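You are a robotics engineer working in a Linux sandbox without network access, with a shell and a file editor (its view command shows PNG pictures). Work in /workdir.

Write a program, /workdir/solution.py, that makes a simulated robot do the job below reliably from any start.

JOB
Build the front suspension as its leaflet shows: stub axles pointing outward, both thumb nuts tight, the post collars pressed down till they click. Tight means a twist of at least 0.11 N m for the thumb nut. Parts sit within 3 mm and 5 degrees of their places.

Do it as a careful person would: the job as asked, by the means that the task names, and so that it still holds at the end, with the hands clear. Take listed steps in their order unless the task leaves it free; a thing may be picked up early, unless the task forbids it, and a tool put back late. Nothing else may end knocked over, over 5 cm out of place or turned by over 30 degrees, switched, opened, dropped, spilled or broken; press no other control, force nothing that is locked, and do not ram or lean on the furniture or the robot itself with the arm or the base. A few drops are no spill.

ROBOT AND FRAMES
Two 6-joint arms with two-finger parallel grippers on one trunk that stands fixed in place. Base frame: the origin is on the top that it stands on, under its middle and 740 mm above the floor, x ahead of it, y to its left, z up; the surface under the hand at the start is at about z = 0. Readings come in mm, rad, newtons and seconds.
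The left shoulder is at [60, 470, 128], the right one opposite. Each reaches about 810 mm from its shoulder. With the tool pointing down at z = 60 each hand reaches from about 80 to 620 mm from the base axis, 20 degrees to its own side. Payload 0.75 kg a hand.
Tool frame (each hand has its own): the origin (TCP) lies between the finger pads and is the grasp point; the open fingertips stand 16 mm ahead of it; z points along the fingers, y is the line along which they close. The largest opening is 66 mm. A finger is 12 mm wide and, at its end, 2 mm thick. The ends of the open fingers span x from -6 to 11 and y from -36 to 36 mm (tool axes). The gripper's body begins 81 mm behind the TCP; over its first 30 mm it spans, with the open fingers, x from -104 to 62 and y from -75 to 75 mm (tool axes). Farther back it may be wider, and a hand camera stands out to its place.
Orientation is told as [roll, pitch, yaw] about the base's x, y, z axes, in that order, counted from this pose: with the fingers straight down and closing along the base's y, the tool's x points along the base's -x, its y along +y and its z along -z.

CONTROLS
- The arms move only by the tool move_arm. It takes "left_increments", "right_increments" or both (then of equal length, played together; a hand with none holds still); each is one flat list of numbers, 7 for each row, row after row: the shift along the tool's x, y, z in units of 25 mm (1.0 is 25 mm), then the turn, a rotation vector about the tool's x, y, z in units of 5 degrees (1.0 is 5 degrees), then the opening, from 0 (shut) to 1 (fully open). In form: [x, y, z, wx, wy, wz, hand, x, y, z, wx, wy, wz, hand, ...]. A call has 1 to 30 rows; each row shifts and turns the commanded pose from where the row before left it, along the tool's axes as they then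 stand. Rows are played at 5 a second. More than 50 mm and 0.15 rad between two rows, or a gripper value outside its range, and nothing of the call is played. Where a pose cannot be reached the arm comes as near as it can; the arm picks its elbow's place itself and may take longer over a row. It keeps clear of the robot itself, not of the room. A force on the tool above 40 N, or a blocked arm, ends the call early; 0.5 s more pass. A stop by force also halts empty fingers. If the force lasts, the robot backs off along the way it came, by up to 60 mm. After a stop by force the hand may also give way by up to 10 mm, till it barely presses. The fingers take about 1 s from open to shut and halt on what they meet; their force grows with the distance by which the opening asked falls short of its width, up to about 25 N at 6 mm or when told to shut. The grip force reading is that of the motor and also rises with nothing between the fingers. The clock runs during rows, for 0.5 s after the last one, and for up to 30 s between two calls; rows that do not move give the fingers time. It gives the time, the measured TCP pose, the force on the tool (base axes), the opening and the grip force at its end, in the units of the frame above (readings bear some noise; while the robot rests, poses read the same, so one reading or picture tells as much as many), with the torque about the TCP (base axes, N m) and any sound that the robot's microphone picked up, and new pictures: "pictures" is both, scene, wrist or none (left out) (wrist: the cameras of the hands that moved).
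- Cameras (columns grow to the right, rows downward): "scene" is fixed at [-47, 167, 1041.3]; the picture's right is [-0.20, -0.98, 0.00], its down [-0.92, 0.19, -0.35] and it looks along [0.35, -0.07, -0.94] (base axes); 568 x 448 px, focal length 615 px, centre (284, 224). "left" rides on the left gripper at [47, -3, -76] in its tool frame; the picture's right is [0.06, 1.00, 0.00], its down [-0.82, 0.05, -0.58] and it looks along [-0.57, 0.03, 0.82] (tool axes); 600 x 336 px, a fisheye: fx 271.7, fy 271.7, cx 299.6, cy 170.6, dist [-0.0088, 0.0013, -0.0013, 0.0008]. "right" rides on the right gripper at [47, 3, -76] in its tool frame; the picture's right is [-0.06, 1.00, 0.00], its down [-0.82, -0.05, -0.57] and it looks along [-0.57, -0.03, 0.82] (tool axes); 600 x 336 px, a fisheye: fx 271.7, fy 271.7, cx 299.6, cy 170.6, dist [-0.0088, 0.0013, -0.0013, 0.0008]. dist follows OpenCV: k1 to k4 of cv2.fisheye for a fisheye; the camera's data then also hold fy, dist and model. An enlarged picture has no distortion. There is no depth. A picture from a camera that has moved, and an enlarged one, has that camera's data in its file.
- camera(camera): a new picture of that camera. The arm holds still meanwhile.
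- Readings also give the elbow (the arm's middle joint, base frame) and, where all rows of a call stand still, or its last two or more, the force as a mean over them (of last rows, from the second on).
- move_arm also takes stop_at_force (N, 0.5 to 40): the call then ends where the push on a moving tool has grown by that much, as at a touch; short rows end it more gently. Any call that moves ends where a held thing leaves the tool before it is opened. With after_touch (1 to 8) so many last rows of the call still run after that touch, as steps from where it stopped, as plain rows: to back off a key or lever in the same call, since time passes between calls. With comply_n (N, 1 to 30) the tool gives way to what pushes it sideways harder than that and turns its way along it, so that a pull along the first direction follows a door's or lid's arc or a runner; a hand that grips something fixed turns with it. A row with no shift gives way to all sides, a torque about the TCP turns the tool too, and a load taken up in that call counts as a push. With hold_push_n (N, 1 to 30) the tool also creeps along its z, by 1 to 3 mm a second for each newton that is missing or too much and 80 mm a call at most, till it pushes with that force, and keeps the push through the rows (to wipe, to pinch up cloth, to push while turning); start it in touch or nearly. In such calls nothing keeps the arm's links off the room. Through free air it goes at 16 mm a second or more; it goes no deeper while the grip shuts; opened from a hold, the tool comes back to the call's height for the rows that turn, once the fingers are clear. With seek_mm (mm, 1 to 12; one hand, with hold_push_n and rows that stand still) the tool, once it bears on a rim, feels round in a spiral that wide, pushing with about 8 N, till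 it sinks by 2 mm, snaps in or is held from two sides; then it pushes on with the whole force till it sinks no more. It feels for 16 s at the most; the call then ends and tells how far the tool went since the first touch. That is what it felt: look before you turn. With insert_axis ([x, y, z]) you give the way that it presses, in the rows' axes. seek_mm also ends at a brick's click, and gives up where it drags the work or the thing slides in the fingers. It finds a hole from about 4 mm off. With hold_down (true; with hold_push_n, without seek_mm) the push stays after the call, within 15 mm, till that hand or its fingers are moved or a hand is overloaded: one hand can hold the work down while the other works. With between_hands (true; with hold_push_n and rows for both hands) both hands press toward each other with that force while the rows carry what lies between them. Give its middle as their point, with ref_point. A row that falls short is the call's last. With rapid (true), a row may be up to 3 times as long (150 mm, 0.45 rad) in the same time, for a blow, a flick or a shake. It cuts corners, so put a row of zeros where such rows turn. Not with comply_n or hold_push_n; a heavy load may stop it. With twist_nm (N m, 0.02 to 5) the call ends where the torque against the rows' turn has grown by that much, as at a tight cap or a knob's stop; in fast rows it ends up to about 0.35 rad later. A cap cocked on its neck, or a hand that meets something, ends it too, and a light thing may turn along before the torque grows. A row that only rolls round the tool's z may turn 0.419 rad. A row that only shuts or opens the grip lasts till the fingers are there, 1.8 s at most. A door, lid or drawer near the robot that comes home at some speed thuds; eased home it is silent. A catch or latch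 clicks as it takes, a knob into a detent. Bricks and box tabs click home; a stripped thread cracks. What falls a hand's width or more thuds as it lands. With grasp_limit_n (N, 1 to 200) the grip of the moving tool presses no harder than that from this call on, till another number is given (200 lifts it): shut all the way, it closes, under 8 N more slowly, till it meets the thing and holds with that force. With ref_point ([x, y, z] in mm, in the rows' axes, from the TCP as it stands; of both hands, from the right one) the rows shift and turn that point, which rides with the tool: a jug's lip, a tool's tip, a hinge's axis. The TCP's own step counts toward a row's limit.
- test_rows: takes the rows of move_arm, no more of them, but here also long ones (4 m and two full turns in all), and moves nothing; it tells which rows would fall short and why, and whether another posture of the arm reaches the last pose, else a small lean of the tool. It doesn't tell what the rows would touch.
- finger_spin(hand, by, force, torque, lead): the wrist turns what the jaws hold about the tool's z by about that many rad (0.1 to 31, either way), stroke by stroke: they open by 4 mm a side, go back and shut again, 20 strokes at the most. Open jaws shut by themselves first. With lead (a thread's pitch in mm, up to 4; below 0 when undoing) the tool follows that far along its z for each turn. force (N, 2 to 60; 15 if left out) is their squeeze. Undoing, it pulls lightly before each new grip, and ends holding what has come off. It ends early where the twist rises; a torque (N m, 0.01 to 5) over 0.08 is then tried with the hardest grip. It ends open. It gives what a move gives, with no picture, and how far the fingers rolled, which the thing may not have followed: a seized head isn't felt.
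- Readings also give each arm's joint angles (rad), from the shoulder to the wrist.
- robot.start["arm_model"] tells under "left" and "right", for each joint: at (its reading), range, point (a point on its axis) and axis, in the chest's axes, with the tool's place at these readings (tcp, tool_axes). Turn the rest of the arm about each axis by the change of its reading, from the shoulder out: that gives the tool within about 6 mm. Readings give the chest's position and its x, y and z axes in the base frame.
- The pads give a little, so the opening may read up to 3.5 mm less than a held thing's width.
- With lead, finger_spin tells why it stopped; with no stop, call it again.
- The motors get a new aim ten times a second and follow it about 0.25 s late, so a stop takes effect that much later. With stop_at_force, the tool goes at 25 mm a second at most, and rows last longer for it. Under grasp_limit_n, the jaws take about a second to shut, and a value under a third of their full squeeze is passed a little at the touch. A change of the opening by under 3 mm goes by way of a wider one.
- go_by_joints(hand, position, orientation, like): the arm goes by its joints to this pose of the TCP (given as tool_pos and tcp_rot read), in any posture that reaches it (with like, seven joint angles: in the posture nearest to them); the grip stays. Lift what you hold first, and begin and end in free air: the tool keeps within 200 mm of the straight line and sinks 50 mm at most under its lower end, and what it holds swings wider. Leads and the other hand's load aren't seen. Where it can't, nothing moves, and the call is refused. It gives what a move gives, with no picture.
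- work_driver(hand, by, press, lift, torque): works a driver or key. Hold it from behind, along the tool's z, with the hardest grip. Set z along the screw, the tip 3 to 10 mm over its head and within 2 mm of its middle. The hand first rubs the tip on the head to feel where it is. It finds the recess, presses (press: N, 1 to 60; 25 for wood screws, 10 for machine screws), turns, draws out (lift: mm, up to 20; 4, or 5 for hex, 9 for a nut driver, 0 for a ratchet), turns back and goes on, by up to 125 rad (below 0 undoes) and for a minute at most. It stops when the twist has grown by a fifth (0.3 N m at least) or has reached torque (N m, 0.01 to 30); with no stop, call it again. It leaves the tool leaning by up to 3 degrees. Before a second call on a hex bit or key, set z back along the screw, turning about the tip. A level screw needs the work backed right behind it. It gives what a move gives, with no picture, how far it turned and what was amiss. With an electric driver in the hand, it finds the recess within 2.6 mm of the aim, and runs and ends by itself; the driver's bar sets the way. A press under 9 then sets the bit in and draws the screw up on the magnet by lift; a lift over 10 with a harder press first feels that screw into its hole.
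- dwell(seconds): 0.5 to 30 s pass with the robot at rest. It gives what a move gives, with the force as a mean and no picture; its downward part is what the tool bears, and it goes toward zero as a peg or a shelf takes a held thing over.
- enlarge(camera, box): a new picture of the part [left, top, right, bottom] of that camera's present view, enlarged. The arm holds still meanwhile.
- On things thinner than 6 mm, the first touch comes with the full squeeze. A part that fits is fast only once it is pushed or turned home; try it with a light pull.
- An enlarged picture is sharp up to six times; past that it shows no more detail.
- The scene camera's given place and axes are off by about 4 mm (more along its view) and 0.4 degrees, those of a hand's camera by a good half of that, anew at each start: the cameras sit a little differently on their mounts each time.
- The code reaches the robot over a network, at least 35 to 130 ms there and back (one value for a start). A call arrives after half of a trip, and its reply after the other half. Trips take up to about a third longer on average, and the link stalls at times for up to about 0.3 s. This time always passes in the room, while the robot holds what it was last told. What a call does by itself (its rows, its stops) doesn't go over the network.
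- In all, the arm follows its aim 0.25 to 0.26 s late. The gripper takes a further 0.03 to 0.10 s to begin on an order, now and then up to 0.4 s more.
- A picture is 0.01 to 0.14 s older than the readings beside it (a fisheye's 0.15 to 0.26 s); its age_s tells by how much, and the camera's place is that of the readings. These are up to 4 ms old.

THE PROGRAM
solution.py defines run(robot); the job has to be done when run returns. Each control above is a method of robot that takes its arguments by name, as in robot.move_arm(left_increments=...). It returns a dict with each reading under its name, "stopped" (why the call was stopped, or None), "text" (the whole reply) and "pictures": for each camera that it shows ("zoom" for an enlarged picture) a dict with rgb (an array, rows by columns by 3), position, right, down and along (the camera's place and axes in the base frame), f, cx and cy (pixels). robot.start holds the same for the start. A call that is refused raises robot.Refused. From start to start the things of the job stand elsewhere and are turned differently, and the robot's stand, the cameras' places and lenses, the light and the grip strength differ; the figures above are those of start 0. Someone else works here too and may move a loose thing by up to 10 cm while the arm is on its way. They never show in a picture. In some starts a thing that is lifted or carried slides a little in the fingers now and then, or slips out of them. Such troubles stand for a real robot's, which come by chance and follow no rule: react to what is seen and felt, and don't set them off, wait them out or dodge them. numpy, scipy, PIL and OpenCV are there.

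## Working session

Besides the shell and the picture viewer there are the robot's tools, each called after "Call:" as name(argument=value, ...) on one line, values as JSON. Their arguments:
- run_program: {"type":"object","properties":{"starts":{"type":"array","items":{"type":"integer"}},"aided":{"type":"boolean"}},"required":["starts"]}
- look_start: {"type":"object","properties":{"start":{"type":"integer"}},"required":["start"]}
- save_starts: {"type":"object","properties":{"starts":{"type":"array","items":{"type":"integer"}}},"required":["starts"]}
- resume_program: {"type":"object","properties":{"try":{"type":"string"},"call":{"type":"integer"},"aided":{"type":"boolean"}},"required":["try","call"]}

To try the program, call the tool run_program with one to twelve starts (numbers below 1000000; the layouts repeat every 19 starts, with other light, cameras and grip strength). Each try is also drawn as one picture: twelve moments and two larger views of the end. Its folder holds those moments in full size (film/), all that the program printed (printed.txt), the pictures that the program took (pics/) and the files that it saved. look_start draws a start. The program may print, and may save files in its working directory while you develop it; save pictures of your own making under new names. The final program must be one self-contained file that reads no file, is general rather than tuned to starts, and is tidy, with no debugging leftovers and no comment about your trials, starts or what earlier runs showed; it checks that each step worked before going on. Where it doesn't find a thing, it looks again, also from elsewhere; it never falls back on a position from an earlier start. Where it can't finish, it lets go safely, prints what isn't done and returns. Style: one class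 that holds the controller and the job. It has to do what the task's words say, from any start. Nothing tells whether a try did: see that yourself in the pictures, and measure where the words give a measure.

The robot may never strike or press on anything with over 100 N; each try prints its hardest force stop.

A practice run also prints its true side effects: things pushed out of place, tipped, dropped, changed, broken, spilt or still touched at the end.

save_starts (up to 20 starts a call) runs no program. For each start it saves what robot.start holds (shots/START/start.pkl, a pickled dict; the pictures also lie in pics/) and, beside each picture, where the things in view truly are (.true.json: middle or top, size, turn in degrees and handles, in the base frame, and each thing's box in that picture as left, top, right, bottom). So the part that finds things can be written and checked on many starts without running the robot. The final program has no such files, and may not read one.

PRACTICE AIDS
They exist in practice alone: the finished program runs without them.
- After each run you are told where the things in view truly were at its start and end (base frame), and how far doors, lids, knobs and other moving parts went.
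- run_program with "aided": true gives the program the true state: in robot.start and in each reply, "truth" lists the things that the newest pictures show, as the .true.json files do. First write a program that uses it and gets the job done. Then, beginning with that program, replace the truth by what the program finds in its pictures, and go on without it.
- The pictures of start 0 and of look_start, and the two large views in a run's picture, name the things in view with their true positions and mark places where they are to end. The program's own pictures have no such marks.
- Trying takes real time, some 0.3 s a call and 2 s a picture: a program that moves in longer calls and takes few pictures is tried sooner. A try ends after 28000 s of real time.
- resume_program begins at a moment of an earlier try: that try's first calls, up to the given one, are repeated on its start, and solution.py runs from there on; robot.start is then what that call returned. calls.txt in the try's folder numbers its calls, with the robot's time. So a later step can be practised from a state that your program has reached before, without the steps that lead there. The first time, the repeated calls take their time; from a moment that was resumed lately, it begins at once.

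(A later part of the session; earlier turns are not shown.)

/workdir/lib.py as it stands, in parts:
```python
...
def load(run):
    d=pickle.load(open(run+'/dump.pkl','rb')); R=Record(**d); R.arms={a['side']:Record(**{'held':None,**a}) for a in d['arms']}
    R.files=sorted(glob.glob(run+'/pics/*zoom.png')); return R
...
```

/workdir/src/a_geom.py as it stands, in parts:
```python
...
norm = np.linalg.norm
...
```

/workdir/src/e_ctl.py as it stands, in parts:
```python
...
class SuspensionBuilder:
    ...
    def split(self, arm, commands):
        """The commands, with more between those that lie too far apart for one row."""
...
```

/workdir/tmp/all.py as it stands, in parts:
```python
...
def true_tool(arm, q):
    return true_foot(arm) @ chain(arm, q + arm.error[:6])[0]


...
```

Call:
run_program(starts=[38,39,42,45,46,49,50,52,55,56])

```text
start 38: the program ran to its end; ended at 1373 s after 687 calls; force stops 0; side effects: none; picture: runs/022_start38/film.png
truly, at the start (base frame, mm): riser block middle [455.0, -25.0, 4.0], turned -156.0 degrees; lower wishbone middle [97.0, 193.0, 23.0], turned -140.0 degrees; left steering block middle [449.0, 202.0, 9.0], turned -7.0 degrees; kingpin spring middle [272.0, 158.0, 6.0], turned 146.0 degrees; upper wishbone middle [241.0, 309.0, 4.0], turned 114.0 degrees; riser block middle [167.0, 46.0, 4.0], turned 73.0 degrees; lower wishbone middle [147.0, -146.0, 23.0], turned 80.0 degrees; right steering block middle [376.0, 252.0, 9.0], turned -177.0 degrees; kingpin spring middle [225.0, -118.0, 6.0], turned 126.0 degrees; upper wishbone middle [301.0, -81.0, 4.0], turned -94.0 degrees; cross brace middle [382.0, -6.0, 4.0], turned 152.0 degrees; foam bumper middle [364.0, 453.0, 11.0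], turned -143.0 degrees; bumper plate middle [447.0, -138.0, 4.0], turned 63.0 degrees; thumb nut middle [311.0, 254.0, 6.0], turned 179.0 degrees; post collar middle [233.0, 127.0, 5.0], turned 0.0 degrees; thumb nut middle [213.0, -5.0, 6.0], turned -18.0 degrees
truly, at the end (base frame, mm): riser block middle [367.0, 135.0, 27.0], turned -90.0 degrees; lower wishbone middle [367.0, 163.0, 53.0], turned 90.0 degrees; left steering block middle [379.0, 200.0, 47.0], turned -90.0 degrees; kingpin spring middle [367.0, 192.0, 59.0], turned 135.0 degrees; upper wishbone middle [367.0, 163.0, 70.0], turned 90.0 degrees; riser block middle [367.0, 86.0, 27.0], turned 90.0 degrees; lower wishbone middle [367.0, 57.0, 53.0], turned -90.0 degrees; right steering block middle [379.0, 20.0, 47.0], turned -90.0 degrees; kingpin spring middle [367.0, 28.0, 59.0], turned -179.0 degrees; upper wishbone middle [367.0, 58.0, 70.0], turned -90.0 degrees; cross brace middle [382.0, 110.0, 78.0], turned 90.0 degrees; foam bumper middle [302.0, 110.0, 34.0], turned -90.0 degrees; bumper plate middle [305.0, 110.0, 49.0], turned -90.0 degrees; thumb nut middle [383.0, 134.0, 87.0], turned 57.0 degrees; post collar middle [305.0, 140.0, 58.0], turned -30.0 degrees; thumb nut middle [383.0, 86.0, 87.0], turned -82.0 degrees
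[]
wall 1835 cpu 89

start 39: the program crashed; ended at 398 s after 173 calls; force stops 1, the hardest at 40 N; side effects: fs riser1 is still touched; picture: runs/022_start39/film.png
truly, at the start (base frame, mm): riser block middle [461.0, 72.0, 4.0], turned -92.0 degrees; lower wishbone middle [383.0, 167.0, 23.0], turned -116.0 degrees; left steering block middle [174.0, 99.0, 9.0], turned 27.0 degrees; kingpin spring middle [350.0, 357.0, 6.0], turned -80.0 degrees; upper wishbone middle [269.0, 225.0, 4.0], turned 73.0 degrees; riser block middle [165.0, 20.0, 4.0], turned 65.0 degrees; lower wishbone middle [91.0, -141.0, 23.0], turned -38.0 degrees; right steering block middle [368.0, -159.0, 9.0], turned -44.0 degrees; kingpin spring middle [279.0, -68.0, 6.0], turned 45.0 degrees; upper wishbone middle [217.0, -172.0, 4.0], turned -117.0 degrees; cross brace middle [397.0, -327.0, 4.0], turned -57.0 degrees; foam bumper middle [530.0, 319.0, 11.0], turned 16.0 degrees; bumper plate middle [457.0, -60.0, 4.0], turned -65.0 degrees; thumb nut middle [226.0, 39.0, 6.0], turned -109.0 degrees; post collar middle [278.0, 136.0, 5.0], turned -107.0 degrees; thumb nut middle [180.0, -94.0, 6.0], turned -98.0 degrees
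truly, at the end (base frame, mm): riser block middle [461.0, 72.0, 4.0], turned -92.0 degrees; lower wishbone middle [383.0, 167.0, 23.0], turned -116.0 degrees; left steering block middle [174.0, 99.0, 9.0], turned 27.0 degrees; kingpin spring middle [350.0, 357.0, 6.0], turned -80.0 degrees; upper wishbone middle [269.0, 225.0, 4.0], turned 73.0 degrees; riser block middle [361.0, 35.0, 88.0], turned 89.0 degrees; lower wishbone middle [91.0, -141.0, 23.0], turned -38.0 degrees; right steering block middle [368.0, -159.0, 9.0], turned -44.0 degrees; kingpin spring middle [279.0, -68.0, 6.0], turned 45.0 degrees; upper wishbone middle [217.0, -172.0, 4.0], turned -117.0 degrees; cross brace middle [397.0, -327.0, 4.0], turned -57.0 degrees; foam bumper middle [530.0, 319.0, 11.0], turned 16.0 degrees; bumper plate middle [457.0, -60.0, 4.0], turned -65.0 degrees; thumb nut middle [226.0, 39.0, 6.0], turned -109.0 degrees; post collar middle [278.0, 136.0, 5.0], turned -107.0 degrees; thumb nut middle [180.0, -94.0, 6.0], turned -98.0 degrees
GAVE UP the riser block does not go down to its seat
wall 575 cpu 108
Traceback (most recent call last):
  File "solution.py", line 1549, in run
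    def run(robot): main(robot, body)
                    ~~~~^^^^^^^^^^^^^
  File "solution.py", line 1536, in main
    body(B)
    ~~~~^^^
  File "solution.py", line 1548, in body
    b.save(); b.withdraw(); print(b.left_undone)
              ~~~~~~~~~~^^
  File "solution.py", line 1462, in withdraw
    self.put_down(arm, upright(arm.held.place))
    ~~~~~~~~~~~~~^^^^^^^^^^^^^^^^^^^^^^^^^^^^^^
  File "solution.py", line 1256, in put_down
    self.guide(arm, shifted(place, -Z) @ inv(arm.grip), speed=5, rest=2, free=False)
    ~~~~~~~~~~^^^^^^^^^^^^^^^^^^^^^^^^^^^^^^^^^^^^^^^^^^^^^^^^^^^^^^^^^^^^^^^^^^^^^^
  File "solution.py", line 789, in guide
    return self.glide(arm, way, **options)
           ~~~~~~~~~~^^^^^^^^^^^^^^^^^^^^^
  File "solution.py", line 1500, in glide
    r = super().glide(arm, waypoints, **o)
  File "solution.py", line 775, in glide
    played = self.play(arm, self.split(arm, commands) + commands[-1:] * rest, **options)
  File "solution.py", line 752, in play
    raise LookupError(f"the {arm.held.kind.name} slipped out of the hand")
LookupError: the riser block slipped out of the hand

start 42: the program ran to its end; ended at 1450 s after 743 calls; force stops 0; side effects: none; picture: runs/022_start42/film.png
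truly, at the start (base frame, mm): riser block middle [273.0, 192.0, 4.0], turned 109.0 degrees; lower wishbone middle [37.0, 244.0, 23.0], turned -89.0 degrees; left steering block middle [104.0, 210.0, 9.0], turned -127.0 degrees; kingpin spring middle [334.0, -107.0, 6.0], turned 98.0 degrees; upper wishbone middle [296.0, 363.0, 4.0], turned 58.0 degrees; riser block middle [194.0, -5.0, 4.0], turned 18.0 degrees; lower wishbone middle [269.0, -89.0, 23.0], turned -106.0 degrees; right steering block middle [388.0, -80.0, 9.0], turned 131.0 degrees; kingpin spring middle [424.0, -278.0, 6.0], turned 172.0 degrees; upper wishbone middle [236.0, -209.0, 4.0], turned -68.0 degrees; cross brace middle [360.0, -179.0, 4.0], turned -76.0 degrees; foam bumper middle [463.0, 381.0, 11.0], turned -100.0 degrees; bumper plate middle [412.0, -198.0, 4.0], turned 90.0 degrees; thumb nut middle [281.0, 279.0, 6.0], turned 8.0 degrees; post collar middle [201.0, 90.0, 5.0], turned 74.0 degrees; thumb nut middle [95.0, -98.0, 6.0], turned -19.0 degrees
truly, at the end (base frame, mm): riser block middle [317.0, 84.0, 27.0], turned 90.0 degrees; lower wishbone middle [317.0, 7.0, 53.0], turned -90.0 degrees; left steering block middle [329.0, 150.0, 47.0], turned -90.0 degrees; kingpin spring middle [317.0, 142.0, 59.0], turned 38.0 degrees; upper wishbone middle [317.0, 113.0, 70.0], turned 90.0 degrees; riser block middle [317.0, 36.0, 27.0], turned 90.0 degrees; lower wishbone middle [317.0, 113.0, 53.0], turned 90.0 degrees; right steering block middle [329.0, -30.0, 47.0], turned -90.0 degrees; kingpin spring middle [317.0, -22.0, 59.0], turned -136.0 degrees; upper wishbone middle [317.0, 8.0, 70.0], turned -90.0 degrees; cross brace middle [333.0, 60.0, 78.0], turned -90.0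 degrees; foam bumper middle [252.0, 61.0, 34.0], turned -90.0 degrees; bumper plate middle [255.0, 60.0, 49.0], turned 90.0 degrees; thumb nut middle [333.0, 84.0, 87.0], turned -152.0 degrees; post collar middle [255.0, 90.0, 58.0], turned 45.0 degrees; thumb nut middle [333.0, 36.0, 87.0], turned -98.0 degrees
[]
wall 2092 cpu 143

start 45: the program ran to its end; ended at 3534 s after 1328 calls; force stops 25, the hardest at 56 N; side effects: none; picture: runs/022_start45/film.png
truly, at the start (base frame, mm): riser block middle [269.0, 125.0, 4.0], turned 120.0 degrees; lower wishbone middle [455.0, -40.0, 23.0], turned -99.0 degrees; left steering block middle [386.0, -70.0, 9.0], turned -114.0 degrees; kingpin spring middle [307.0, 303.0, 6.0], turned -159.0 degrees; upper wishbone middle [314.0, 204.0, 4.0], turned 122.0 degrees; riser block middle [165.0, -27.0, 4.0], turned -48.0 degrees; lower wishbone middle [171.0, -168.0, 23.0], turned 160.0 degrees; right steering block middle [326.0, -135.0, 9.0], turned -89.0 degrees; kingpin spring middle [300.0, -85.0, 6.0], turned 12.0 degrees; upper wishbone middle [347.0, -244.0, 4.0], turned -89.0 degrees; cross brace middle [441.0, -184.0, 4.0], turned -158.0 degrees; foam bumper middle [418.0, 379.0, 11.0], turned -150.0 degrees; bumper plate middle [394.0, 130.0, 4.0], turned -3.0 degrees; thumb nut middle [203.0, 217.0, 6.0], turned -65.0 degrees; post collar middle [220.0, 90.0, 5.0], turned 143.0 degrees; thumb nut middle [235.0, -100.0, 6.0], turned -89.0 degrees
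truly, at the end (base frame, mm): riser block middle [367.0, 34.0, 27.0], turned 90.0 degrees; lower wishbone middle [367.0, -43.0, 53.0], turned -90.0 degrees; left steering block middle [386.0, -70.0, 9.0], turned -114.0 degrees; kingpin spring middle [307.0, 303.0, 6.0], turned -159.0 degrees; upper wishbone middle [314.0, 204.0, 4.0], turned 122.0 degrees; riser block middle [367.0, -14.0, 27.0], turned -91.0 degrees; lower wishbone middle [367.0, 63.0, 53.0], turned 90.0 degrees; right steering block middle [326.0, -135.0, 9.0], turned -89.0 degrees; kingpin spring middle [300.0, -85.0, 6.0], turned 12.0 degrees; upper wishbone middle [347.0, -244.0, 4.0], turned -89.0 degrees; cross brace middle [441.0, -184.0, 4.0], turned -158.0 degrees; foam bumper middle [418.0, 379.0, 11.0], turned -150.0 degrees; bumper plate middle [394.0, 130.0, 4.0], turned -3.0 degrees; thumb nut middle [203.0, 217.0, 6.0], turned -65.0 degrees; post collar middle [220.0, 90.0, 5.0], turned 143.0 degrees; thumb nut middle [235.0, -100.0, 6.0], turned -89.0 degrees
GAVE UP no left steering block was found within reach
[]
wall 4485 cpu 1375

start 46: the program crashed; ended at 877 s after 436 calls; force stops 10, the hardest at 49 N; side effects: none; picture: runs/022_start46/film.png
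truly, at the start (base frame, mm): riser block middle [234.0, 173.0, 4.0], turned 5.0 degrees; lower wishbone middle [-29.0, 125.0, 23.0], turned -174.0 degrees; left steering block middle [291.0, 119.0, 9.0], turned -26.0 degrees; kingpin spring middle [184.0, 187.0, 6.0], turned -129.0 degrees; upper wishbone middle [209.0, 279.0, 4.0], turned 70.0 degrees; riser block middle [17.0, -240.0, 4.0], turned -171.0 degrees; lower wishbone middle [147.0, -310.0, 23.0], turned -123.0 degrees; right steering block middle [183.0, -190.0, 9.0], turned -175.0 degrees; kingpin spring middle [162.0, -90.0, 6.0], turned -179.0 degrees; upper wishbone middle [324.0, -184.0, 4.0], turned -100.0 degrees; cross brace middle [257.0, -88.0, 4.0], turned -171.0 degrees; foam bumper middle [327.0, 386.0, 11.0], turned -79.0 degrees; bumper plate middle [452.0, -248.0, 4.0], turned -14.0 degrees; post collar middle [179.0, 104.0, 5.0], turned -120.0 degrees; thumb nut middle [245.0, -276.0, 6.0], turned 156.0 degrees; post collar middle [103.0, -57.0, 5.0], turned -113.0 degrees
truly, at the end (base frame, mm): riser block middle [267.0, 34.0, 27.0], turned 90.0 degrees; lower wishbone middle [267.0, -43.0, 53.0], turned -90.0 degrees; left steering block middle [279.0, 100.0, 46.0], turned -90.0 degrees; upper wishbone middle [267.0, -43.0, 69.0], turned -90.0 degrees; riser block middle [267.0, -14.0, 27.0], turned 90.0 degrees; lower wishbone middle [267.0, 63.0, 53.0], turned 90.0 degrees; right steering block middle [279.0, -80.0, 46.0], turned -91.0 degrees; upper wishbone middle [268.0, 63.0, 69.0], turned 90.0 degrees; cross brace middle [134.0, 4.0, 4.0], turned -29.0 degrees; foam bumper middle [327.0, 386.0, 11.0], turned -79.0 degrees; bumper plate middle [452.0, -248.0, 4.0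], turned -14.0 degrees; thumb nut middle [64.0, 65.0, 6.0], turned -2.0 degrees; post collar middle [179.0, 104.0, 5.0], turned -120.0 degrees; thumb nut middle [245.0, -276.0, 6.0], turned 156.0 degrees; post collar middle [103.0, -57.0, 5.0], turned -113.0 degrees; front suspension leaflet middle [488.0, 31.0, 133.0], turned -87.0 degrees
wall 1177 cpu 123
Traceback (most recent call last):
  File "solution.py", line 1549, in run
    def run(robot): main(robot, body)
                    ~~~~^^^^^^^^^^^^^
  File "solution.py", line 1536, in main
    body(B)
    ~~~~^^^
  File "solution.py", line 1545, in body
    b.save(); b.do(step)
              ~~~~^^^^^^
  File "solution.py", line 1437, in do
    self.put_down(arm, move.stop)
    ~~~~~~~~~~~~~^^^^^^^^^^^^^^^^
  File "solution.py", line 1258, in put_down
    self.let_go(arm, part.kind.height + 15)
    ~~~~~~~~~~~^^^^^^^^^^^^^^^^^^^^^^^^^^^^
  File "solution.py", line 1250, in let_go
    self.glide(arm, self.raised(arm, arm.q, height), speed=12, rest=3)
    ~~~~~~~~~~^^^^^^^^^^^^^^^^^^^^^^^^^^^^^^^^^^^^^^^^^^^^^^^^^^^^^^^^
  File "solution.py", line 1500, in glide
    r = super().glide(arm, waypoints, **o)
  File "solution.py", line 768, in glide
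    pace = np.r_[0.5, np.ones(count - 2), 0.5]
                      ~~~~~~~^^^^^^^^^^^
ValueError: negative dimensions are not allowed

start 49: the program crashed; ended at 709 s after 356 calls; force stops 0; side effects: none; picture: runs/022_start49/film.png
truly, at the start (base frame, mm): riser block middle [208.0, 87.0, 4.0], turned 154.0 degrees; lower wishbone middle [378.0, 283.0, 23.0], turned -131.0 degrees; left steering block middle [220.0, 384.0, 9.0], turned 85.0 degrees; kingpin spring middle [414.0, 155.0, 6.0], turned -27.0 degrees; upper wishbone middle [288.0, 363.0, 4.0], turned 90.0 degrees; riser block middle [285.0, 28.0, 4.0], turned 121.0 degrees; lower wishbone middle [195.0, -202.0, 23.0], turned 6.0 degrees; right steering block middle [194.0, -117.0, 9.0], turned -132.0 degrees; kingpin spring middle [391.0, -147.0, 6.0], turned 56.0 degrees; upper wishbone middle [321.0, -105.0, 4.0], turned -75.0 degrees; cross brace middle [108.0, 27.0, 4.0], turned -152.0 degrees; foam bumper middle [448.0, 422.0, 11.0], turned 12.0 degrees; bumper plate middle [380.0, 84.0, 4.0], turned 93.0 degrees; thumb nut middle [76.0, 172.0, 6.0], turned -160.0 degrees; post collar middle [240.0, 274.0, 5.0], turned 175.0 degrees; thumb nut middle [156.0, 86.0, 6.0], turned 149.0 degrees
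truly, at the end (base frame, mm): riser block middle [317.0, 184.0, 27.0], turned -90.0 degrees; lower wishbone middle [317.0, 213.0, 53.0], turned 90.0 degrees; left steering block middle [329.0, 250.0, 46.0], turned -90.0 degrees; kingpin spring middle [317.0, 241.0, 58.0], turned -29.0 degrees; upper wishbone middle [317.0, 213.0, 69.0], turned 90.0 degrees; riser block middle [317.0, 136.0, 27.0], turned -90.0 degrees; lower wishbone middle [317.0, 107.0, 53.0], turned -90.0 degrees; right steering block middle [329.0, 69.0, 46.0], turned -92.0 degrees; kingpin spring middle [317.0, 77.0, 58.0], turned 105.0 degrees; upper wishbone middle [274.0, 58.0, 4.0], turned -88.0 degrees; cross brace middle [108.0, 27.0, 4.0], turned -152.0 degrees; foam bumper middle [448.0, 422.0, 11.0], turned 12.0 degrees; bumper plate middle [380.0, 84.0, 4.0], turned 93.0 degrees; thumb nut middle [76.0, 172.0, 6.0], turned -160.0 degrees; post collar middle [240.0, 274.0, 5.0], turned 175.0 degrees; thumb nut middle [156.0, 86.0, 6.0], turned 149.0 degrees
wall 941 cpu 103
Traceback (most recent call last):
  File "solution.py", line 1439, in do
    self.mount(arm, step, move.hold)
    ~~~~~~~~~~^^^^^^^^^^^^^^^^^^^^^^
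  File "solution.py", line 1345, in mount
    self.travel(arm, hover, rest=3)
    ~~~~~~~~~~~^^^^^^^^^^^^^^^^^^^^
  File "solution.py", line 894, in travel
    return self.glide(arm, best[1], rest=rest)
           ~~~~~~~~~~^^^^^^^^^^^^^^^^^^^^^^^^^
  File "solution.py", line 1500, in glide
    r = super().glide(arm, waypoints, **o)
  File "solution.py", line 775, in glide
    played = self.play(arm, self.split(arm, commands) + commands[-1:] * rest, **options)
  File "solution.py", line 752, in play
    raise LookupError(f"the {arm.held.kind.name} slipped out of the hand")
LookupError: the upper wishbone slipped out of the hand

During handling of the above exception, another exception occurred:

Traceback (most recent call last):
  File "solution.py", line 1549, in run
    def run(robot): main(robot, body)
                    ~~~~^^^^^^^^^^^^^
  File "solution.py", line 1536, in main
    body(B)
    ~~~~^^^
  File "solution.py", line 1545, in body
    b.save(); b.do(step)
              ~~~~^^^^^^
  File "solution.py", line 1447, in do
    self.let_go(arm, 110)
    ~~~~~~~~~~~^^^^^^^^^^
  File "solution.py", line 1250, in let_go
    self.glide(arm, self.raised(arm, arm.q, height), speed=12, rest=3)
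    ~~~~~~~~~~^^^^^^^^^^^^^^^^^^^^^^^^^^^^^^^^^^^^^^^^^^^^^^^^^^^^^^^^
  File "solution.py", line 1500, in glide
    r = super().glide(arm, waypoints, **o)
  File "solution.py", line 768, in glide
    pace = np.r_[0.5, np.ones(count - 2), 0.5]
                      ~~~~~~~^^^^^^^^^^^
ValueError: negative dimensions are not allowed

start 50: the program ran to its end; ended at 1346 s after 709 calls; force stops 0; side effects: none; picture: runs/022_start50/film.png
truly, at the start (base frame, mm): riser block middle [189.0, 200.0, 4.0], turned 78.0 degrees; lower wishbone middle [162.0, 340.0, 23.0], turned 136.0 degrees; left steering block middle [262.0, -137.0, 9.0], turned -90.0 degrees; kingpin spring middle [79.0, 53.0, 6.0], turned 128.0 degrees; upper wishbone middle [329.0, 237.0, 4.0], turned 110.0 degrees; riser block middle [409.0, -201.0, 4.0], turned -30.0 degrees; lower wishbone middle [62.0, -160.0, 23.0], turned -88.0 degrees; right steering block middle [204.0, -216.0, 9.0], turned 76.0 degrees; kingpin spring middle [208.0, -4.0, 6.0], turned -140.0 degrees; upper wishbone middle [280.0, -236.0, 4.0], turned -119.0 degrees; cross brace middle [535.0, -204.0, 4.0], turned -178.0 degrees; foam bumper middle [312.0, 365.0, 11.0], turned -67.0 degrees; bumper plate middle [369.0, -125.0, 4.0], turned 155.0 degrees; thumb nut middle [135.0, 45.0, 6.0], turned 78.0 degrees; post collar middle [166.0, 80.0, 5.0], turned -66.0 degrees; thumb nut middle [98.0, -85.0, 6.0], turned -63.0 degrees
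truly, at the end (base frame, mm): riser block middle [317.0, 84.0, 27.0], turned 90.0 degrees; lower wishbone middle [317.0, 113.0, 53.0], turned 90.0 degrees; left steering block middle [331.0, 147.0, 47.0], turned -106.0 degrees; kingpin spring middle [317.0, -22.0, 59.0], turned -82.0 degrees; upper wishbone middle [317.0, 113.0, 70.0], turned 90.0 degrees; riser block middle [317.0, 36.0, 27.0], turned -90.0 degrees; lower wishbone middle [317.0, 7.0, 53.0], turned -90.0 degrees; right steering block middle [329.0, -30.0, 47.0], turned -90.0 degrees; kingpin spring middle [316.0, 143.0, 59.0], turned 167.0 degrees; upper wishbone middle [317.0, 8.0, 70.0], turned -90.0 degrees; cross brace middle [332.0, 60.0, 78.0], turned 90.0 degrees; foam bumper middle [252.0, 60.0, 34.0], turned -90.0 degrees; bumper plate middle [255.0, 61.0, 49.0], turned 90.0 degrees; thumb nut middle [333.0, 84.0, 87.0], turned 77.0 degrees; post collar middle [255.0, 30.0, 58.0], turned -57.0 degrees; thumb nut middle [333.0, 36.0, 87.0], turned 120.0 degrees
[]
wall 1816 cpu 96

start 52: the program ran to its end; ended at 1449 s after 793 calls; force stops 0; side effects: none; picture: runs/022_start52/film.png
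truly, at the start (base frame, mm): riser block middle [309.0, 135.0, 4.0], turned -15.0 degrees; lower wishbone middle [275.0, 348.0, 23.0], turned 47.0 degrees; left steering block middle [463.0, 186.0, 9.0], turned 27.0 degrees; kingpin spring middle [477.0, -17.0, 6.0], turned -178.0 degrees; upper wishbone middle [377.0, 346.0, 4.0], turned 108.0 degrees; riser block middle [285.0, 252.0, 4.0], turned 112.0 degrees; lower wishbone middle [165.0, -204.0, 23.0], turned 124.0 degrees; right steering block middle [391.0, -262.0, 9.0], turned 121.0 degrees; kingpin spring middle [298.0, 45.0, 6.0], turned 166.0 degrees; upper wishbone middle [463.0, -117.0, 4.0], turned -94.0 degrees; cross brace middle [114.0, 3.0, 4.0], turned -2.0 degrees; foam bumper middle [581.0, 368.0, 11.0], turned -21.0 degrees; bumper plate middle [352.0, -78.0, 4.0], turned 166.0 degrees; thumb nut middle [336.0, 239.0, 6.0], turned -64.0 degrees; post collar middle [275.0, -3.0, 5.0], turned -80.0 degrees; thumb nut middle [262.0, -78.0, 6.0], turned -62.0 degrees
truly, at the end (base frame, mm): riser block middle [417.0, 84.0, 27.0], turned 90.0 degrees; lower wishbone middle [417.0, 113.0, 53.0], turned 90.0 degrees; left steering block middle [429.0, 150.0, 47.0], turned -90.0 degrees; upper wishbone middle [417.0, 8.0, 70.0], turned -90.0 degrees; riser block middle [417.0, 36.0, 27.0], turned 90.0 degrees; lower wishbone middle [417.0, 7.0, 54.0], turned -90.0 degrees; right steering block middle [428.0, -31.0, 47.0], turned -97.0 degrees; kingpin spring middle [418.0, 142.0, 59.0], turned 37.0 degrees; upper wishbone middle [417.0, 113.0, 70.0], turned 90.0 degrees; cross brace middle [433.0, 60.0, 78.0], turned -90.0 degrees; foam bumper middle [352.0, 61.0, 34.0], turned -90.0 degrees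; bumper plate middle [355.0, 61.0, 49.0], turned -90.0 degrees; thumb nut middle [433.0, 84.0, 87.0], turned 161.0 degrees; post collar middle [355.0, 30.0, 58.0], turned -50.0 degrees; thumb nut middle [433.0, 36.0, 91.0], turned -70.0 degrees; post collar middle [355.0, 90.0, 58.0], turned -17.0 degrees
['a thumb nut may not be tight']
wall 2013 cpu 138

start 55: the program ran to its end; ended at 377 s after 170 calls; force stops 1, the hardest at 40 N; side effects: none; picture: runs/022_start55/film.png
truly, at the start (base frame, mm): riser block middle [292.0, -101.0, 4.0], turned -30.0 degrees; lower wishbone middle [302.0, 179.0, 23.0], turned 18.0 degrees; left steering block middle [161.0, 298.0, 9.0], turned 106.0 degrees; kingpin spring middle [255.0, 102.0, 6.0], turned 5.0 degrees; upper wishbone middle [378.0, 321.0, 4.0], turned 100.0 degrees; riser block middle [142.0, -146.0, 4.0], turned 89.0 degrees; lower wishbone middle [174.0, -289.0, 23.0], turned -175.0 degrees; right steering block middle [396.0, -131.0, 9.0], turned -83.0 degrees; kingpin spring middle [548.0, -241.0, 6.0], turned -148.0 degrees; upper wishbone middle [387.0, -246.0, 4.0], turned -114.0 degrees; cross brace middle [264.0, -182.0, 4.0], turned 162.0 degrees; foam bumper middle [475.0, 401.0, 11.0], turned -60.0 degrees; bumper plate middle [475.0, -343.0, 4.0], turned 43.0 degrees; thumb nut middle [151.0, 34.0, 6.0], turned 158.0 degrees; post collar middle [187.0, 92.0, 5.0], turned -68.0 degrees; thumb nut middle [342.0, -131.0, 6.0], turned -61.0 degrees
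truly, at the end (base frame, mm): riser block middle [367.0, 34.0, 27.0], turned -90.0 degrees; lower wishbone middle [302.0, 179.0, 23.0], turned 18.0 degrees; left steering block middle [161.0, 298.0, 9.0], turned 106.0 degrees; kingpin spring middle [255.0, 102.0, 6.0], turned 5.0 degrees; upper wishbone middle [378.0, 321.0, 4.0], turned 100.0 degrees; riser block middle [367.0, 34.0, 35.0], turned 90.0 degrees; lower wishbone middle [174.0, -289.0, 23.0], turned -175.0 degrees; right steering block middle [396.0, -131.0, 9.0], turned -83.0 degrees; kingpin spring middle [548.0, -241.0, 6.0], turned -148.0 degrees; upper wishbone middle [387.0, -246.0, 4.0], turned -114.0 degrees; cross brace middle [264.0, -182.0, 4.0], turned 162.0 degrees; foam bumper middle [475.0, 401.0, 11.0], turned -60.0 degrees; bumper plate middle [475.0, -343.0, 4.0], turned 43.0 degrees; thumb nut middle [151.0, 34.0, 6.0], turned 158.0 degrees; post collar middle [187.0, 92.0, 5.0], turned -68.0 degrees; thumb nut middle [342.0, -131.0, 6.0], turned -61.0 degrees
GAVE UP the riser block does not go down to its seat
[]
wall 563 cpu 82

start 56: the program ran to its end; ended at 1377 s after 674 calls; force stops 0; side effects: none; picture: runs/022_start56/film.png
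truly, at the start (base frame, mm): riser block middle [149.0, 304.0, 4.0], turned 67.0 degrees; lower wishbone middle [4.0, 314.0, 23.0], turned 177.0 degrees; left steering block middle [317.0, 370.0, 9.0], turned 132.0 degrees; kingpin spring middle [304.0, 208.0, 6.0], turned 109.0 degrees; upper wishbone middle [199.0, 232.0, 4.0], turned 100.0 degrees; riser block middle [354.0, -141.0, 4.0], turned -158.0 degrees; lower wishbone middle [146.0, -264.0, 23.0], turned 21.0 degrees; right steering block middle [225.0, 130.0, 9.0], turned -119.0 degrees; kingpin spring middle [158.0, -80.0, 6.0], turned -37.0 degrees; upper wishbone middle [293.0, -128.0, 4.0], turned -102.0 degrees; cross brace middle [51.0, -155.0, 4.0], turned -157.0 degrees; foam bumper middle [426.0, 329.0, 11.0], turned -101.0 degrees; bumper plate middle [361.0, -17.0, 4.0], turned 89.0 degrees; thumb nut middle [144.0, 211.0, 6.0], turned 86.0 degrees; post collar middle [93.0, 60.0, 5.0], turned 169.0 degrees; thumb nut middle [164.0, -146.0, 6.0], turned -137.0 degrees
truly, at the end (base frame, mm): riser block middle [267.0, -14.0, 27.0], turned 90.0 degrees; lower wishbone middle [267.0, -43.0, 53.0], turned -90.0 degrees; left steering block middle [279.0, 100.0, 47.0], turned -90.0 degrees; kingpin spring middle [267.0, 91.0, 59.0], turned -13.0 degrees; upper wishbone middle [267.0, -43.0, 70.0], turned -90.0 degrees; riser block middle [267.0, 34.0, 27.0], turned 90.0 degrees; lower wishbone middle [267.0, 63.0, 53.0], turned 90.0 degrees; right steering block middle [279.0, -80.0, 47.0], turned -91.0 degrees; kingpin spring middle [267.0, -72.0, 59.0], turned 17.0 degrees; upper wishbone middle [267.0, 63.0, 70.0], turned 90.0 degrees; cross brace middle [283.0, 10.0, 78.0], turned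 -90.0 degrees; foam bumper middle [426.0, 329.0, 11.0], turned -101.0 degrees; bumper plate middle [361.0, -17.0, 4.0], turned 89.0 degrees; thumb nut middle [283.0, 34.0, 87.0], turned -73.0 degrees; post collar middle [93.0, 60.0, 5.0], turned 169.0 degrees; thumb nut middle [304.0, 351.0, 8.0], turned 173.0 degrees
GAVE UP the thumb nut could not be brought to its seat
[]
wall 1786 cpu 187
```

```bash
cd /workdir; grep -h leaflet runs/022*/log.txt | cut -c1-110; echo; echo 39; grep -v SAVED runs/022_start39/log.txt | tail -42 | cut -c1-170 | head -30; echo 55;  grep -v SAVED runs/022_start55/log.txt | grep -A22 'plan riser' | tail -24 | cut -c1-170
```

```text
  44   9 c17 v7 leaflet 0.78 202.39 [ 8.41 26.49 -0.    0.02  0.   -0.99]
  79  12 c32 v14 leaflet 0.81 200.76 [ 2.58 -0.46 -0.   -0.05 -0.02  0.71]
  41   9 c17 v7 leaflet 0.97 259.00 [ 10.96 -17.82  -0.     0.14  -0.04   0.3 ]
  75  12 c32 v14 leaflet 0.99 209.55 [-10.42   6.58  -0.    -0.01  -0.    -0.53]
  43   9 c17 v7 leaflet 0.74 203.68 [ 2.46  5.7   0.    0.04  0.   -0.25]
  76  12 c32 v14 leaflet 0.99 208.32 [ 5.08  9.76 -0.   -0.07 -0.02  0.82]
  42   9 c17 v7 leaflet 0.99 260.34 [ 2.62  3.28 -0.    0.13 -0.02  0.55]
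  75  12 c32 v14 leaflet 0.99 210.55 [-8.62  6.63 -0.    0.05  0.01 -0.35]
  44   9 c17 v7 leaflet 0.67 185.48 [-0.   21.68 -0.    0.03  0.    4.76]
  82  13 c32 v14 leaflet 0.99 213.36 [-6.08  7.32 -0.    0.04  0.01 -0.15]
  47   9 c17 v7 leaflet 0.84 176.67 [ 5.41  3.56 -0.   -0.09 -0.01 -0.08]
  84  12 c33 v14 leaflet 0.64 199.26 [1.44 0.38 0.   0.22 0.06 0.2 ]
  43   9 c17 v7 leaflet 0.65 192.56 [14.51  9.23  0.    0.21  0.01 -1.2 ]
  82  13 c33 v14 leaflet 0.98 210.53 [-3.76  8.89 -0.    0.11  0.04  0.06]
  39   9 c17 v7 leaflet 0.97 232.40 [ -4.75 -26.24   0.     0.03  -0.01   1.72]
  72  12 c32 v14 leaflet 0.99 208.85 [-11.83   6.43  -0.    -0.    -0.    -0.59]
  42   9 c17 v7 leaflet 0.71 155.56 [-19.76  39.79   0.     0.06   0.02  -0.12]
  83  12 c32 v14 leaflet 0.79 188.66 [-0.43 -0.7  -0.   -0.03 -0.01  0.39]
  44   9 c17 v7 leaflet 0.83 281.09 [ 5.65  0.76  0.    0.03 -0.   -0.94]
  85  13 c35 v15 leaflet 0.68 205.06 [-8.76  5.75  0.    0.64  0.16  0.63]

39
  41   9 c17 v7 leaflet 0.97 259.00 [ 10.96 -17.82  -0.     0.14  -0.04   0.3 ]
  75  12 c32 v14 leaflet 0.99 209.55 [-10.42   6.58  -0.    -0.01  -0.    -0.53]
 279 104 c104 v45 surveyed; missing []
 279 104 c104 v45 left off [ 0.52  0.13 -0.18 -0.28 -1.93  0.65] cam [-1.29  0.05  0.55] [-0.16  0.2   0.15] foot [-0.65  1.05  0.19] [ 0.04 -0.16]
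 279 104 c104 v45 right off [-1.25  0.06  0.16  2.09  0.45 -1.4 ] cam [ 1.76  0.52 -2.86] [ 0.26 -0.03 -0.05] foot [ 0.65 -1.05 -0.7 ] [ 0.17 -0.28]
 279 104 c104 v45 chassis [370.24   7.77] -0.45
 279 104 c104 v45 resid [0.14 0.18 0.22 0.06 0.18 0.08] max 0.63
 279 104 c104 v45 plan riser block [168.42  19.62   0.  ] left 0.23 0.00 False
 289 105 c107 v46 inspect riser block 0.55 [ 0.29 -1.03 -0.67] [ 0.41  0.32 -0.17 -0.01 -0.06 -0.19]
 297 105 c112 v46 grasp 13.00 [-0.82  0.23 -0.29 -0.11 -0.25 -0.29] 32.80
 299 105 c114 v47 grip riser block 0.61 235.69 [-0.35 -0.03  0.23 -0.04  0.16  0.25] 13.00
 303 105 c116 v48 chassis 0.81 424.75 [-1.11  2.33 -2.46  0.45  0.12  0.08]
 304 105 c118 v49 grip riser block 0.60 235.65 [ 0.08 -0.03 -0.13  0.02  0.18 -0.03] 13.00
 312 105 c123 v49 engage 0 0 [-0.34 -0.65  2.99 -0.34 -0.64  2.91]
 313 105 c124 v49 sink 5 [ 0.91 -1.36 -1.35  0.91 -1.35 -1.49] [4.07, -6.32, 4.54]
 315 105 c126 v50 grip riser block 0.61 235.66 [-0.   -0.01 -0.   -0.02 -0.    0.04] 13.00
 322 105 c131 v50 engage 0 0 [-0.55 -0.27  2.67 -0.55 -0.47  2.82]
 324 105 c132 v50 sink 5 [ 0.72 -1.36 -2.75  0.72 -1.27 -2.9 ] [3.84, -4.86, 3.8]
 325 105 c133 v50 sink 8 [ 0.95 -1.28 -6.33  0.95 -1.18 -6.5 ] [3.74, -4.77, 3.88]
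 331 105 c134 v50 sink 2 [ 1.26 -1.56  2.61  1.26 -1.43  2.31] [5.12, -6.02, 11.7]
 333 105 c135 v50 sink 5 [ 1.44 -2.11  2.61  1.45 -2.05  2.35] [2.36, -2.56, 11.52]
 335 105 c136 v50 sink 9 [ 1.52 -2.19  2.51  1.52 -2.13  2.3 ] [2.62, -2.7, 17.43]
 337 105 c137 v50 sink 14 [ 1.63 -2.21  2.63  1.63 -2.16  2.21] [-0.65, 1.42, 19.8]
 342 106 c140 v51 check riser block 0.56 312.36 [-1.59  1.88  3.27 -0.66  0.05 -0.08] [0.04 0.56] 0.42
 350 106 c145 v51 grasp 13.20 [-0.2  -0.17 -0.28 -0.24  0.08  0.03] 33.00
 352 106 c146 v51 sink 2 [ 0.8  -1.84  3.55  0.8  -1.85  3.41] [9.97, -13.66, 2.69]
 354 106 c147 v51 sink 5 [ 0.84 -1.99  3.4   0.84 -1.97  3.19] [1.5, -2.86, 11.9]
 356 106 c148 v51 sink 9 [ 0.99 -2.25  3.36  0.99 -2.19  3.06] [0.12, -0.92, 16.49]
 358 106 c149 v51 sink 14 [ 1.17 -2.35  3.38  1.17 -2.3   2.92] [0.71, -1.1, 21.87]
 362 107 c152 v52 check riser block 0.57 312.37 [-1.08  2.16  3.04 -0.76  0.16 -0.04] [0.04 0.57] 0.46
55
 255  78 c100 v36 grip riser block 0.69 237.80 [-0.01  0.01 -0.01 -0.13  0.05 -0.01] 13.30
 260  78 c103 v36 plan riser block [129.82 -20.68   0.  ] left 0.00 0.00 False
 268  78 c106 v37 inspect riser block 0.66 [ 0.28 -0.98 -0.5 ] [ 0.24 -0.9  -0.85 -0.   -0.    0.05]
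 278  79 c113 v37 grasp 13.30 [-0.94  0.72  1.06 -0.2  -0.06 -0.05] 27.00
 280  79 c115 v38 grip riser block 0.69 248.32 [-0.26 -0.1   0.92  0.05 -0.03 -0.14] 13.30
 284  79 c117 v39 chassis 0.85 506.57 [ 0.16  0.45 -0.2   0.1  -0.02  0.01]
 286  79 c119 v40 grip riser block 0.64 247.64 [ 0.01  0.    0.07 -0.09 -0.   -0.03] 13.30
 290  79 c122 v40 engage 0 0 [-0.26  0.05  2.36 -0.26  0.04  2.38]
 292  79 c123 v40 sink 5 [-0.52 -0.1  -4.62 -0.52 -0.16 -4.62] [7.38, -10.11, 2.19]
 298  79 c124 v40 sink 2 [ 0.06 -1.07  7.55  0.06 -1.01  7.74] [3.03, -3.36, 16.16]
 300  79 c125 v40 sink 5 [ 0.2  -0.97  7.52  0.2  -0.92  7.77] [-3.23, 5.95, 14.63]
 302  79 c126 v40 sink 9 [ 0.45 -1.1   7.36  0.45 -1.05  7.7 ] [-0.98, 2.29, 21.22]
 305  79 c127 v40 sink 14 [ 0.55 -1.12  7.16  0.55 -1.15  7.48] [-5.31, 7.73, 24.1]
 306  79 c128 v40 STOP move_arm stopped in row 1 (left hand): the force on the tool passed its limit at 40 N (the readings are from after the stop); the commanded pose is
 309  80 c130 v41 check riser block 0.63 312.65 [ 0.32 -0.51  8.5   0.21 -0.2  -0.02] [0.37 0.6 ] 0.63
 319  80 c136 v41 grasp 13.30 [-0.03  0.   -0.68 -0.1  -0.05 -0.13] 27.50
 321  80 c137 v41 sink 2 [ 0.35 -0.85  7.86  0.35 -0.81  8.03] [1.27, -1.19, 19.54]
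 323  80 c138 v41 sink 5 [ 0.33 -0.81  7.75  0.33 -0.85  7.88] [0.2, -0.16, 21.64]
 325  80 c139 v41 sink 9 [ 0.52 -0.77  7.3   0.52 -0.82  7.81] [-3.29, 5.69, 22.3]
 328  80 c140 v41 sink 14 [ 0.55 -0.82  7.06  0.55 -0.89  7.44] [-6.95, 9.82, 23.73]
 332  81 c143 v42 check riser block 0.63 312.21 [ 0.09 -0.68  9.67  0.12  0.74 -0.02] [0.36 0.58] 0.63
 343  81 c150 v42 grasp 13.30 [ 0.76  0.1   2.   -0.16  0.36 -0.08] 26.90
 345  81 c151 v42 sink 2 [ 0.24 -0.69  8.99  0.23 -0.79  9.25] [5.51, -6.74, 8.34]
 347  81 c152 v42 sink 5 [ 0.21 -0.85  8.48  0.21 -0.9   8.78] [-5.07, 6.25, 17.72]
```

```bash
cd /workdir; python - <<'E'
import glob,re,numpy as np
np.set_printoptions(precision=2,suppress=True,linewidth=200)
for r in sorted(glob.glob('runs/022*'))+sorted(glob.glob('runs/014*')):
    A=[]
    for l in open(r+'/log.txt'):
        m=re.search(r' v(\d+) chassis ([\d.]+) ([\d.]+) \[(.*)\]',l)
        if m: A.append([float(m[2]),*map(float,m[4].split())])
    A=np.array(A); n=np.linalg.norm(A[:,1:4],axis=1)
    print(r[5:],len(A),'q %.2f'%A[:,0].min(),n.round(1))
E
grep -v SAVED runs/022_start55/log.txt | head -24 | tail -17| cut -c1-170; grep -h -E 'LOST|GAVE|STOP' runs/022*/log.txt | grep -v 'torque grew' | cut -c1-190 | awk '{k=$5 $6 $7 $8 $9; if(c[k]++<4)print}'
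```

```text
022_start38 19 q 0.56 [0.7 0.1 0.1 0.3 0.3 0.2 0.7 0.4 0.2 0.2 0.5 0.7 0.6 0.4 0.4 0.5 0.3 0.6 0.4]
022_start39 1 q 0.81 [3.6]
022_start42 19 q 0.30 [0.3 0.5 0.4 0.1 0.5 0.6 0.4 0.2 0.4 0.5 0.5 0.3 0.6 0.6 0.2 0.3 0.1 0.8 0.5]
022_start45 4 q 0.80 [0.2 0.3 0.4 0.3]
022_start46 10 q 0.53 [0.4 0.4 0.3 0.6 0.5 0.4 0.5 0.2 0.3 0.5]
022_start49 9 q 0.48 [0.3 0.1 0.2 0.2 0.2 0.6 0.2 0.4 0.3]
022_start50 19 q 0.39 [0.5 0.4 0.2 0.3 0.3 0.3 0.3 0.4 0.5 0.4 0.6 0.2 0.4 0.3 0.7 0.1 0.3 0.5 0.3]
022_start52 19 q 0.59 [0.5 0.3 0.5 0.3 0.5 0.5 0.1 0.3 0.5 0.2 0.4 0.7 0.4 0.3 0.6 0.2 0.5 0.3 0.3]
022_start55 2 q 0.85 [0.7 0.5]
022_start56 15 q 0.53 [0.3 0.6 0.4 0.3 0.2 0.4 0.5 0.3 0.3 0.5 0.6 0.6 0.3 0.6 0.4]
014_start22 11 q 0.38 [0.3 0.3 0.3 0.3 0.2 0.3 0.7 0.3 0.3 0.2 0.5]
014_start31 11 q 0.37 [0.3 0.8 0.5 0.2 0.4 0.4 0.4 0.2 0.5 0.1 0.8]
014_start35 11 q 0.50 [0.3 0.2 0.6 0.4 0.6 0.3 0.3 0.5 0.2 0.3 0.4]
014_start36 7 q 0.60 [0.5 0.6 0.5 0.3 0.3 0.3 0.1]
 152  54 c52 v23 plan riser block [288.16 -97.97   0.  ] left 2.65 8.00 False
 164  54 c55 v24 inspect riser block 0.77 [ 0.22 -0.79 -0.15] [-1.08 -0.14 -0.66 -0.   -0.03 -0.08]
 174  54 c62 v24 grasp 13.00 [ 0.47 -1.78 -5.45  0.57  0.27  0.24] 26.90
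 176  55 c64 v25 grip riser block 0.73 236.23 [-0.17 -0.12  0.61 -0.04 -0.49 -0.33] 12.70
 181  55 c66 v26 chassis 0.87 398.03 [ 0.62 -0.26  0.2  -0.03 -0.13 -0.04]
 183  55 c68 v27 grip riser block 0.66 235.59 [-0.03  0.01 -0.01 -0.07  0.29 -0.02] 12.70
 186  55 c70 v27 engage 0 0 [0.26 0.29 2.85 0.26 0.3  2.82]
 187  55 c71 v27 sink 5 [-0.89 -0.5  -4.33 -0.89 -0.47 -4.29] [11.65, -14.83, 2.82]
 190  55 c72 v27 STOP move_arm stopped in row 12 (left hand): the held thing left the tool; the commanded pose is now the measured one []
 190  55 c72 v27 LOST LookupError('the riser block slipped out of the hand') [370.15  40.21 100.04]
 232  77 c88 v33 surveyed; missing []
 232  77 c88 v33 plan riser block [ 138.16 -144.6     0.  ] right 0.44 0.00 True
 243  78 c91 v34 inspect riser block 0.63 [ 0.29 -0.94 -0.43] [-0.58  0.09 -0.32 -0.01  0.08  0.11]
 250  78 c96 v34 grasp 13.30 [-0.2   0.11  0.25  0.21  0.18  0.05] 27.20
 252  78 c98 v35 grip riser block 0.70 238.10 [ 0.04  0.11  0.36 -0.22 -0.06 -0.02] 13.30
 255  78 c100 v36 grip riser block 0.69 237.80 [-0.01  0.01 -0.01 -0.13  0.05 -0.01] 13.30
 260  78 c103 v36 plan riser block [129.82 -20.68   0.  ] left 0.00 0.00 False
 393 108 c170 v53 GAVE UP the riser block does not go down to its seat
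 398 108 c173 v54 STOP move_arm stopped in row 12 (left hand): the force on the tool passed its limit at 40 N (the readings are from after the stop); the commanded pose is now the measured o
 224  54 c99 v34 LOST LookupError('the lower wishbone is not where it was') [276.39 -54.46  90.46]
 361  93 c156 v54 LOST LookupError('the lower wishbone is not where it was') [ 21.14 271.2   97.57]
 319  64 c154 v45 LOST LookupError('the lower wishbone is not where it was') [ 197.22 -176.59   97.51]
 556 153 c250 v81 STOP move_arm stopped in row 4 (right hand): the force on the tool passed its limit at 46 N (the readings are from after the stop); the commanded pose is now the measured o
 557 153 c251 v81 STOP move_arm stopped in row 4 (right hand): the force on the tool passed its limit at 49 N (the readings are from after the stop); the commanded pose is now the measured o
 559 153 c252 v81 STOP move_arm stopped in row 4 (right hand): the force on the tool passed its limit at 49 N (the readings are from after the stop); the commanded pose is now the measured o
 564 154 c253 v81 LOST LookupError('the fingers have not closed on the left steering block') [361.67 -79.46  47.93]
 686 206 c296 v96 LOST LookupError('the fingers have not closed on the left steering block') [368.48 -69.63  56.32]
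 802 254 c339 v111 LOST LookupError('the fingers have not closed on the left steering block') [363.35 -74.59  50.89]
1450 539 c561 v204 LOST LookupError('the fingers have not closed on the left steering block') [362.79 -79.42  48.7 ]
3527 1375 c1326 v521 GAVE UP no left steering block was found within reach
 312  52 c142 v41 LOST LookupError('the lower wishbone is not where it was') [ 163.24 -263.34   99.38]
 708 103 c355 v92 LOST LookupError('the upper wishbone slipped out of the hand') [284.79  94.5  138.88]
 651  72 c358 v82 STOP move_arm None ["right hand out of reach, approached as far as the arm can: row 19 (row 19: the arm would meet the robot's body; short by 9.0 mm and 0.0 rad)"]
 652  72 c360 v83 STOP move_arm None ["right hand out of reach, approached as far as the arm can: row 1 (row 1: the arm would meet the robot's body; short by 6.0 mm and 0.0 rad)"]
 190  55 c72 v27 LOST LookupError('the riser block slipped out of the hand') [370.15  40.21 100.04]
 366  81 c163 v43 GAVE UP the riser block does not go down to its seat
 491  99 c227 v64 LOST LookupError('the right steering block is not where it was') [223.72 141.67  68.22]
 947 127 c479 v102 LOST LookupError('the thumb nut is not on its pins') [287.53  32.13 123.81]
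1242 148 c614 v117 LOST LookupError('the thumb nut is not where it was') [311.78 348.2   62.61]
1258 154 c620 v119 LOST LookupError('the thumb nut is not where it was') [312.65 349.47  59.86]
1272 159 c626 v121 LOST LookupError('the thumb nut is not where it was') [312.9  347.18  60.66]
1373 187 c672 v136 GAVE UP the thumb nut could not be brought to its seat
```

```bash
cd /workdir; export OMP_NUM_THREADS=1; cat > mv.py <<'E'
from lib import *
import sys
np.set_printoptions(precision=1)
R=load(sys.argv[1]); a,b=int(sys.argv[2]),int(sys.argv[3])
for m in R.moves:
    if a<=m['n']<=b and m['goal'] is not None:
        arm=R.arms[m['side']]; t0,t1,g=[true_tool(arm,m[k]) for k in ('q0','q1','goal')]
        i=lambda x:(x*1000).round().astype(int)[:5]
        print(m['n'],m['side'][0],'want',(g-t0)[:3,3],'miss',(t1-g)[:3,3],'dq',i(m['goal']-m['q0']),'qerr',i(m['q1']-m['goal']),'lag',i(m['q1']-m['c1']),'band',i(m['band'][0]),i(m['band'][1]),'q2 %.2f'%m['q1'][2],'F',np.array(m['F']))
E
python mv.py runs/022_start55 53 72
```

```text
53 r want [  27.4 -297.9  -65.1] miss [-1.9  3.   5. ] dq [-705 -600  982    5 -389] qerr [  6 -14  -3   9   3] lag [11 12 -6 -3  6] band [  2  -3  -3 -12  -7] [ 6 25  4 -8  3] q2 1.90 F [8.2 3.8 4.4]
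54 l want [ -53.  -478.7 -148.1] miss [ 6.1  3.6 -4.7] dq [  888  1227 -1373   103    82] qerr [-10  -2  19  -5 -12] lag [  2  -6  18 -18  -8] band [ 12  -4  -1 -15  -4] [ 14  29  10 -13   4] q2 0.54 F [ 1.5 -3.5  3.4]
56 l want [ -3.5 -12.1 -26.3] miss [ 4.   3.1 -4.6] dq [ 12  87 -82   5 -10] qerr [-8  3  9 -2 -3] lag [ -2  -2  22 -17  -6] band [  6  -5   5 -15  -6] [ 11  29  13 -13  -2] q2 0.47 F [-6.4 16.  -0.5]
57 l want [-4.  -3.1  4.6] miss [ 2.   1.2 -5.5] dq [ 8 -3 -9  2  3] qerr [ -4  17 -15   0   7] lag [ -2  27   3 -16   0] band [  1  -3   7 -16  -7] [  9  30  18 -14  -4] q2 0.44 F [-1.4  3.3 -1.8]
58 l want [-2.  -1.2  5.5] miss [ 0.6 -0.8  4.4] dq [  4 -17  15   0  -7] qerr [  1  10 -35  -4  22] lag [  0  40 -30 -21  22] band [ -1  -3   5 -16  -3] [  8  30  12 -14  -1] q2 0.42 F [ 1.6 -4.3  0.4]
59 l want [ -0.6   0.8 -14.9] miss [ 0.2  0.1 -1.8] dq [ -1 -11  72   4 -58] qerr [  1  11 -16  -3  10] lag [  4  47 -17 -22  16] band [  0  -1  -1 -19   0] [  9  36  10 -15   5] q2 0.48 F [  7.8 -17.4   1.8]
60 l want [-0.2 -0.1  1.8] miss [ 0.3  0.1 -1.8] dq [ -1 -11  16   3 -10] qerr [ -1  -3  11   2 -10] lag [  4  33  10 -17  -4] band [  0  -1  -1 -19   0] [  9  36  10 -15   5] q2 0.51 F [  8.4 -18.9   1.1]
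61 l want [-0.3 -0.1  1.8] miss [ 1.6 -0.9  5.4] dq [  1   3 -11  -2  10] qerr [-2 -7 -3 -1  0] lag [ -1  15   7 -16  -1] band [  0  -1  -1 -19   0] [  9  36  10 -15   5] q2 0.49 F [1.  0.1 0. ]
63 l want [-1.5  3.7 25.1] miss [-0.3 -0.2 -4.4] dq [  0 -37 -10   0  47] qerr [  1  12 -10  -1   4] lag [  2  38  -1 -16   4] band [  0  -1  -1 -19   0] [  9  36  10 -15   5] q2 0.48 F [-2.3  5.4 -4.1]
65 l want [ 86.6 129.5  82.8] miss [ 1.3  0.5 -3.6] dq [-252 -256  217    9  219] qerr [-3  5  2  2 -4] lag [  5  41  -1 -13   2] band [  0  -1  -4 -19   2] [  9  36   4 -15   6] q2 0.70 F [ 13.8 -17.4   2.8]
67 l want [-10.8  -0.8   0.8] miss [-0.6 -0.8 -2.1] dq [ 18 -45  79  -3 -41] qerr [ 1  7 -5  2  3] lag [  0  46  -7 -12   6] band [ -1   1  -2 -18   1] [  7  39   4 -14   4] q2 0.77 F [ 13.5 -15.5   2.3]
69 l want [ 0.5  0.8 -1.9] miss [-0.3 -0.7 -0.2] dq [  0 -13  29  -5 -25] qerr [ 1  3 -5  1  3] lag [  0  46 -10 -12   8] band [ -1   2  -5 -18   2] [  7  43   3 -13   5] q2 0.80 F [ 12.  -15.2   2.1]
70 l want [ 0.3  0.7 -0.3] miss [0.3 0.3 0.3] dq [-1 -3  7 -1 -4] qerr [-1  0 -1  1  1] lag [  3  45  -9 -11   8] band [ -1   3  -8 -18   2] [  7  45   2 -12   7] q2 0.80 F [ 6.7 -8.3 -1.2]
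71 l want [-0.3 -0.3 -7.8] miss [-0.9 -0.4  0.7] dq [  1   0  27  -1 -26] qerr [ 2 -4  6  1 -4] lag [  1  40  -3 -11   3] band [ -1   3  -9 -18   3] [  7  45   2 -12   8] q2 0.83 F [ 11.  -14.    2.3]
```

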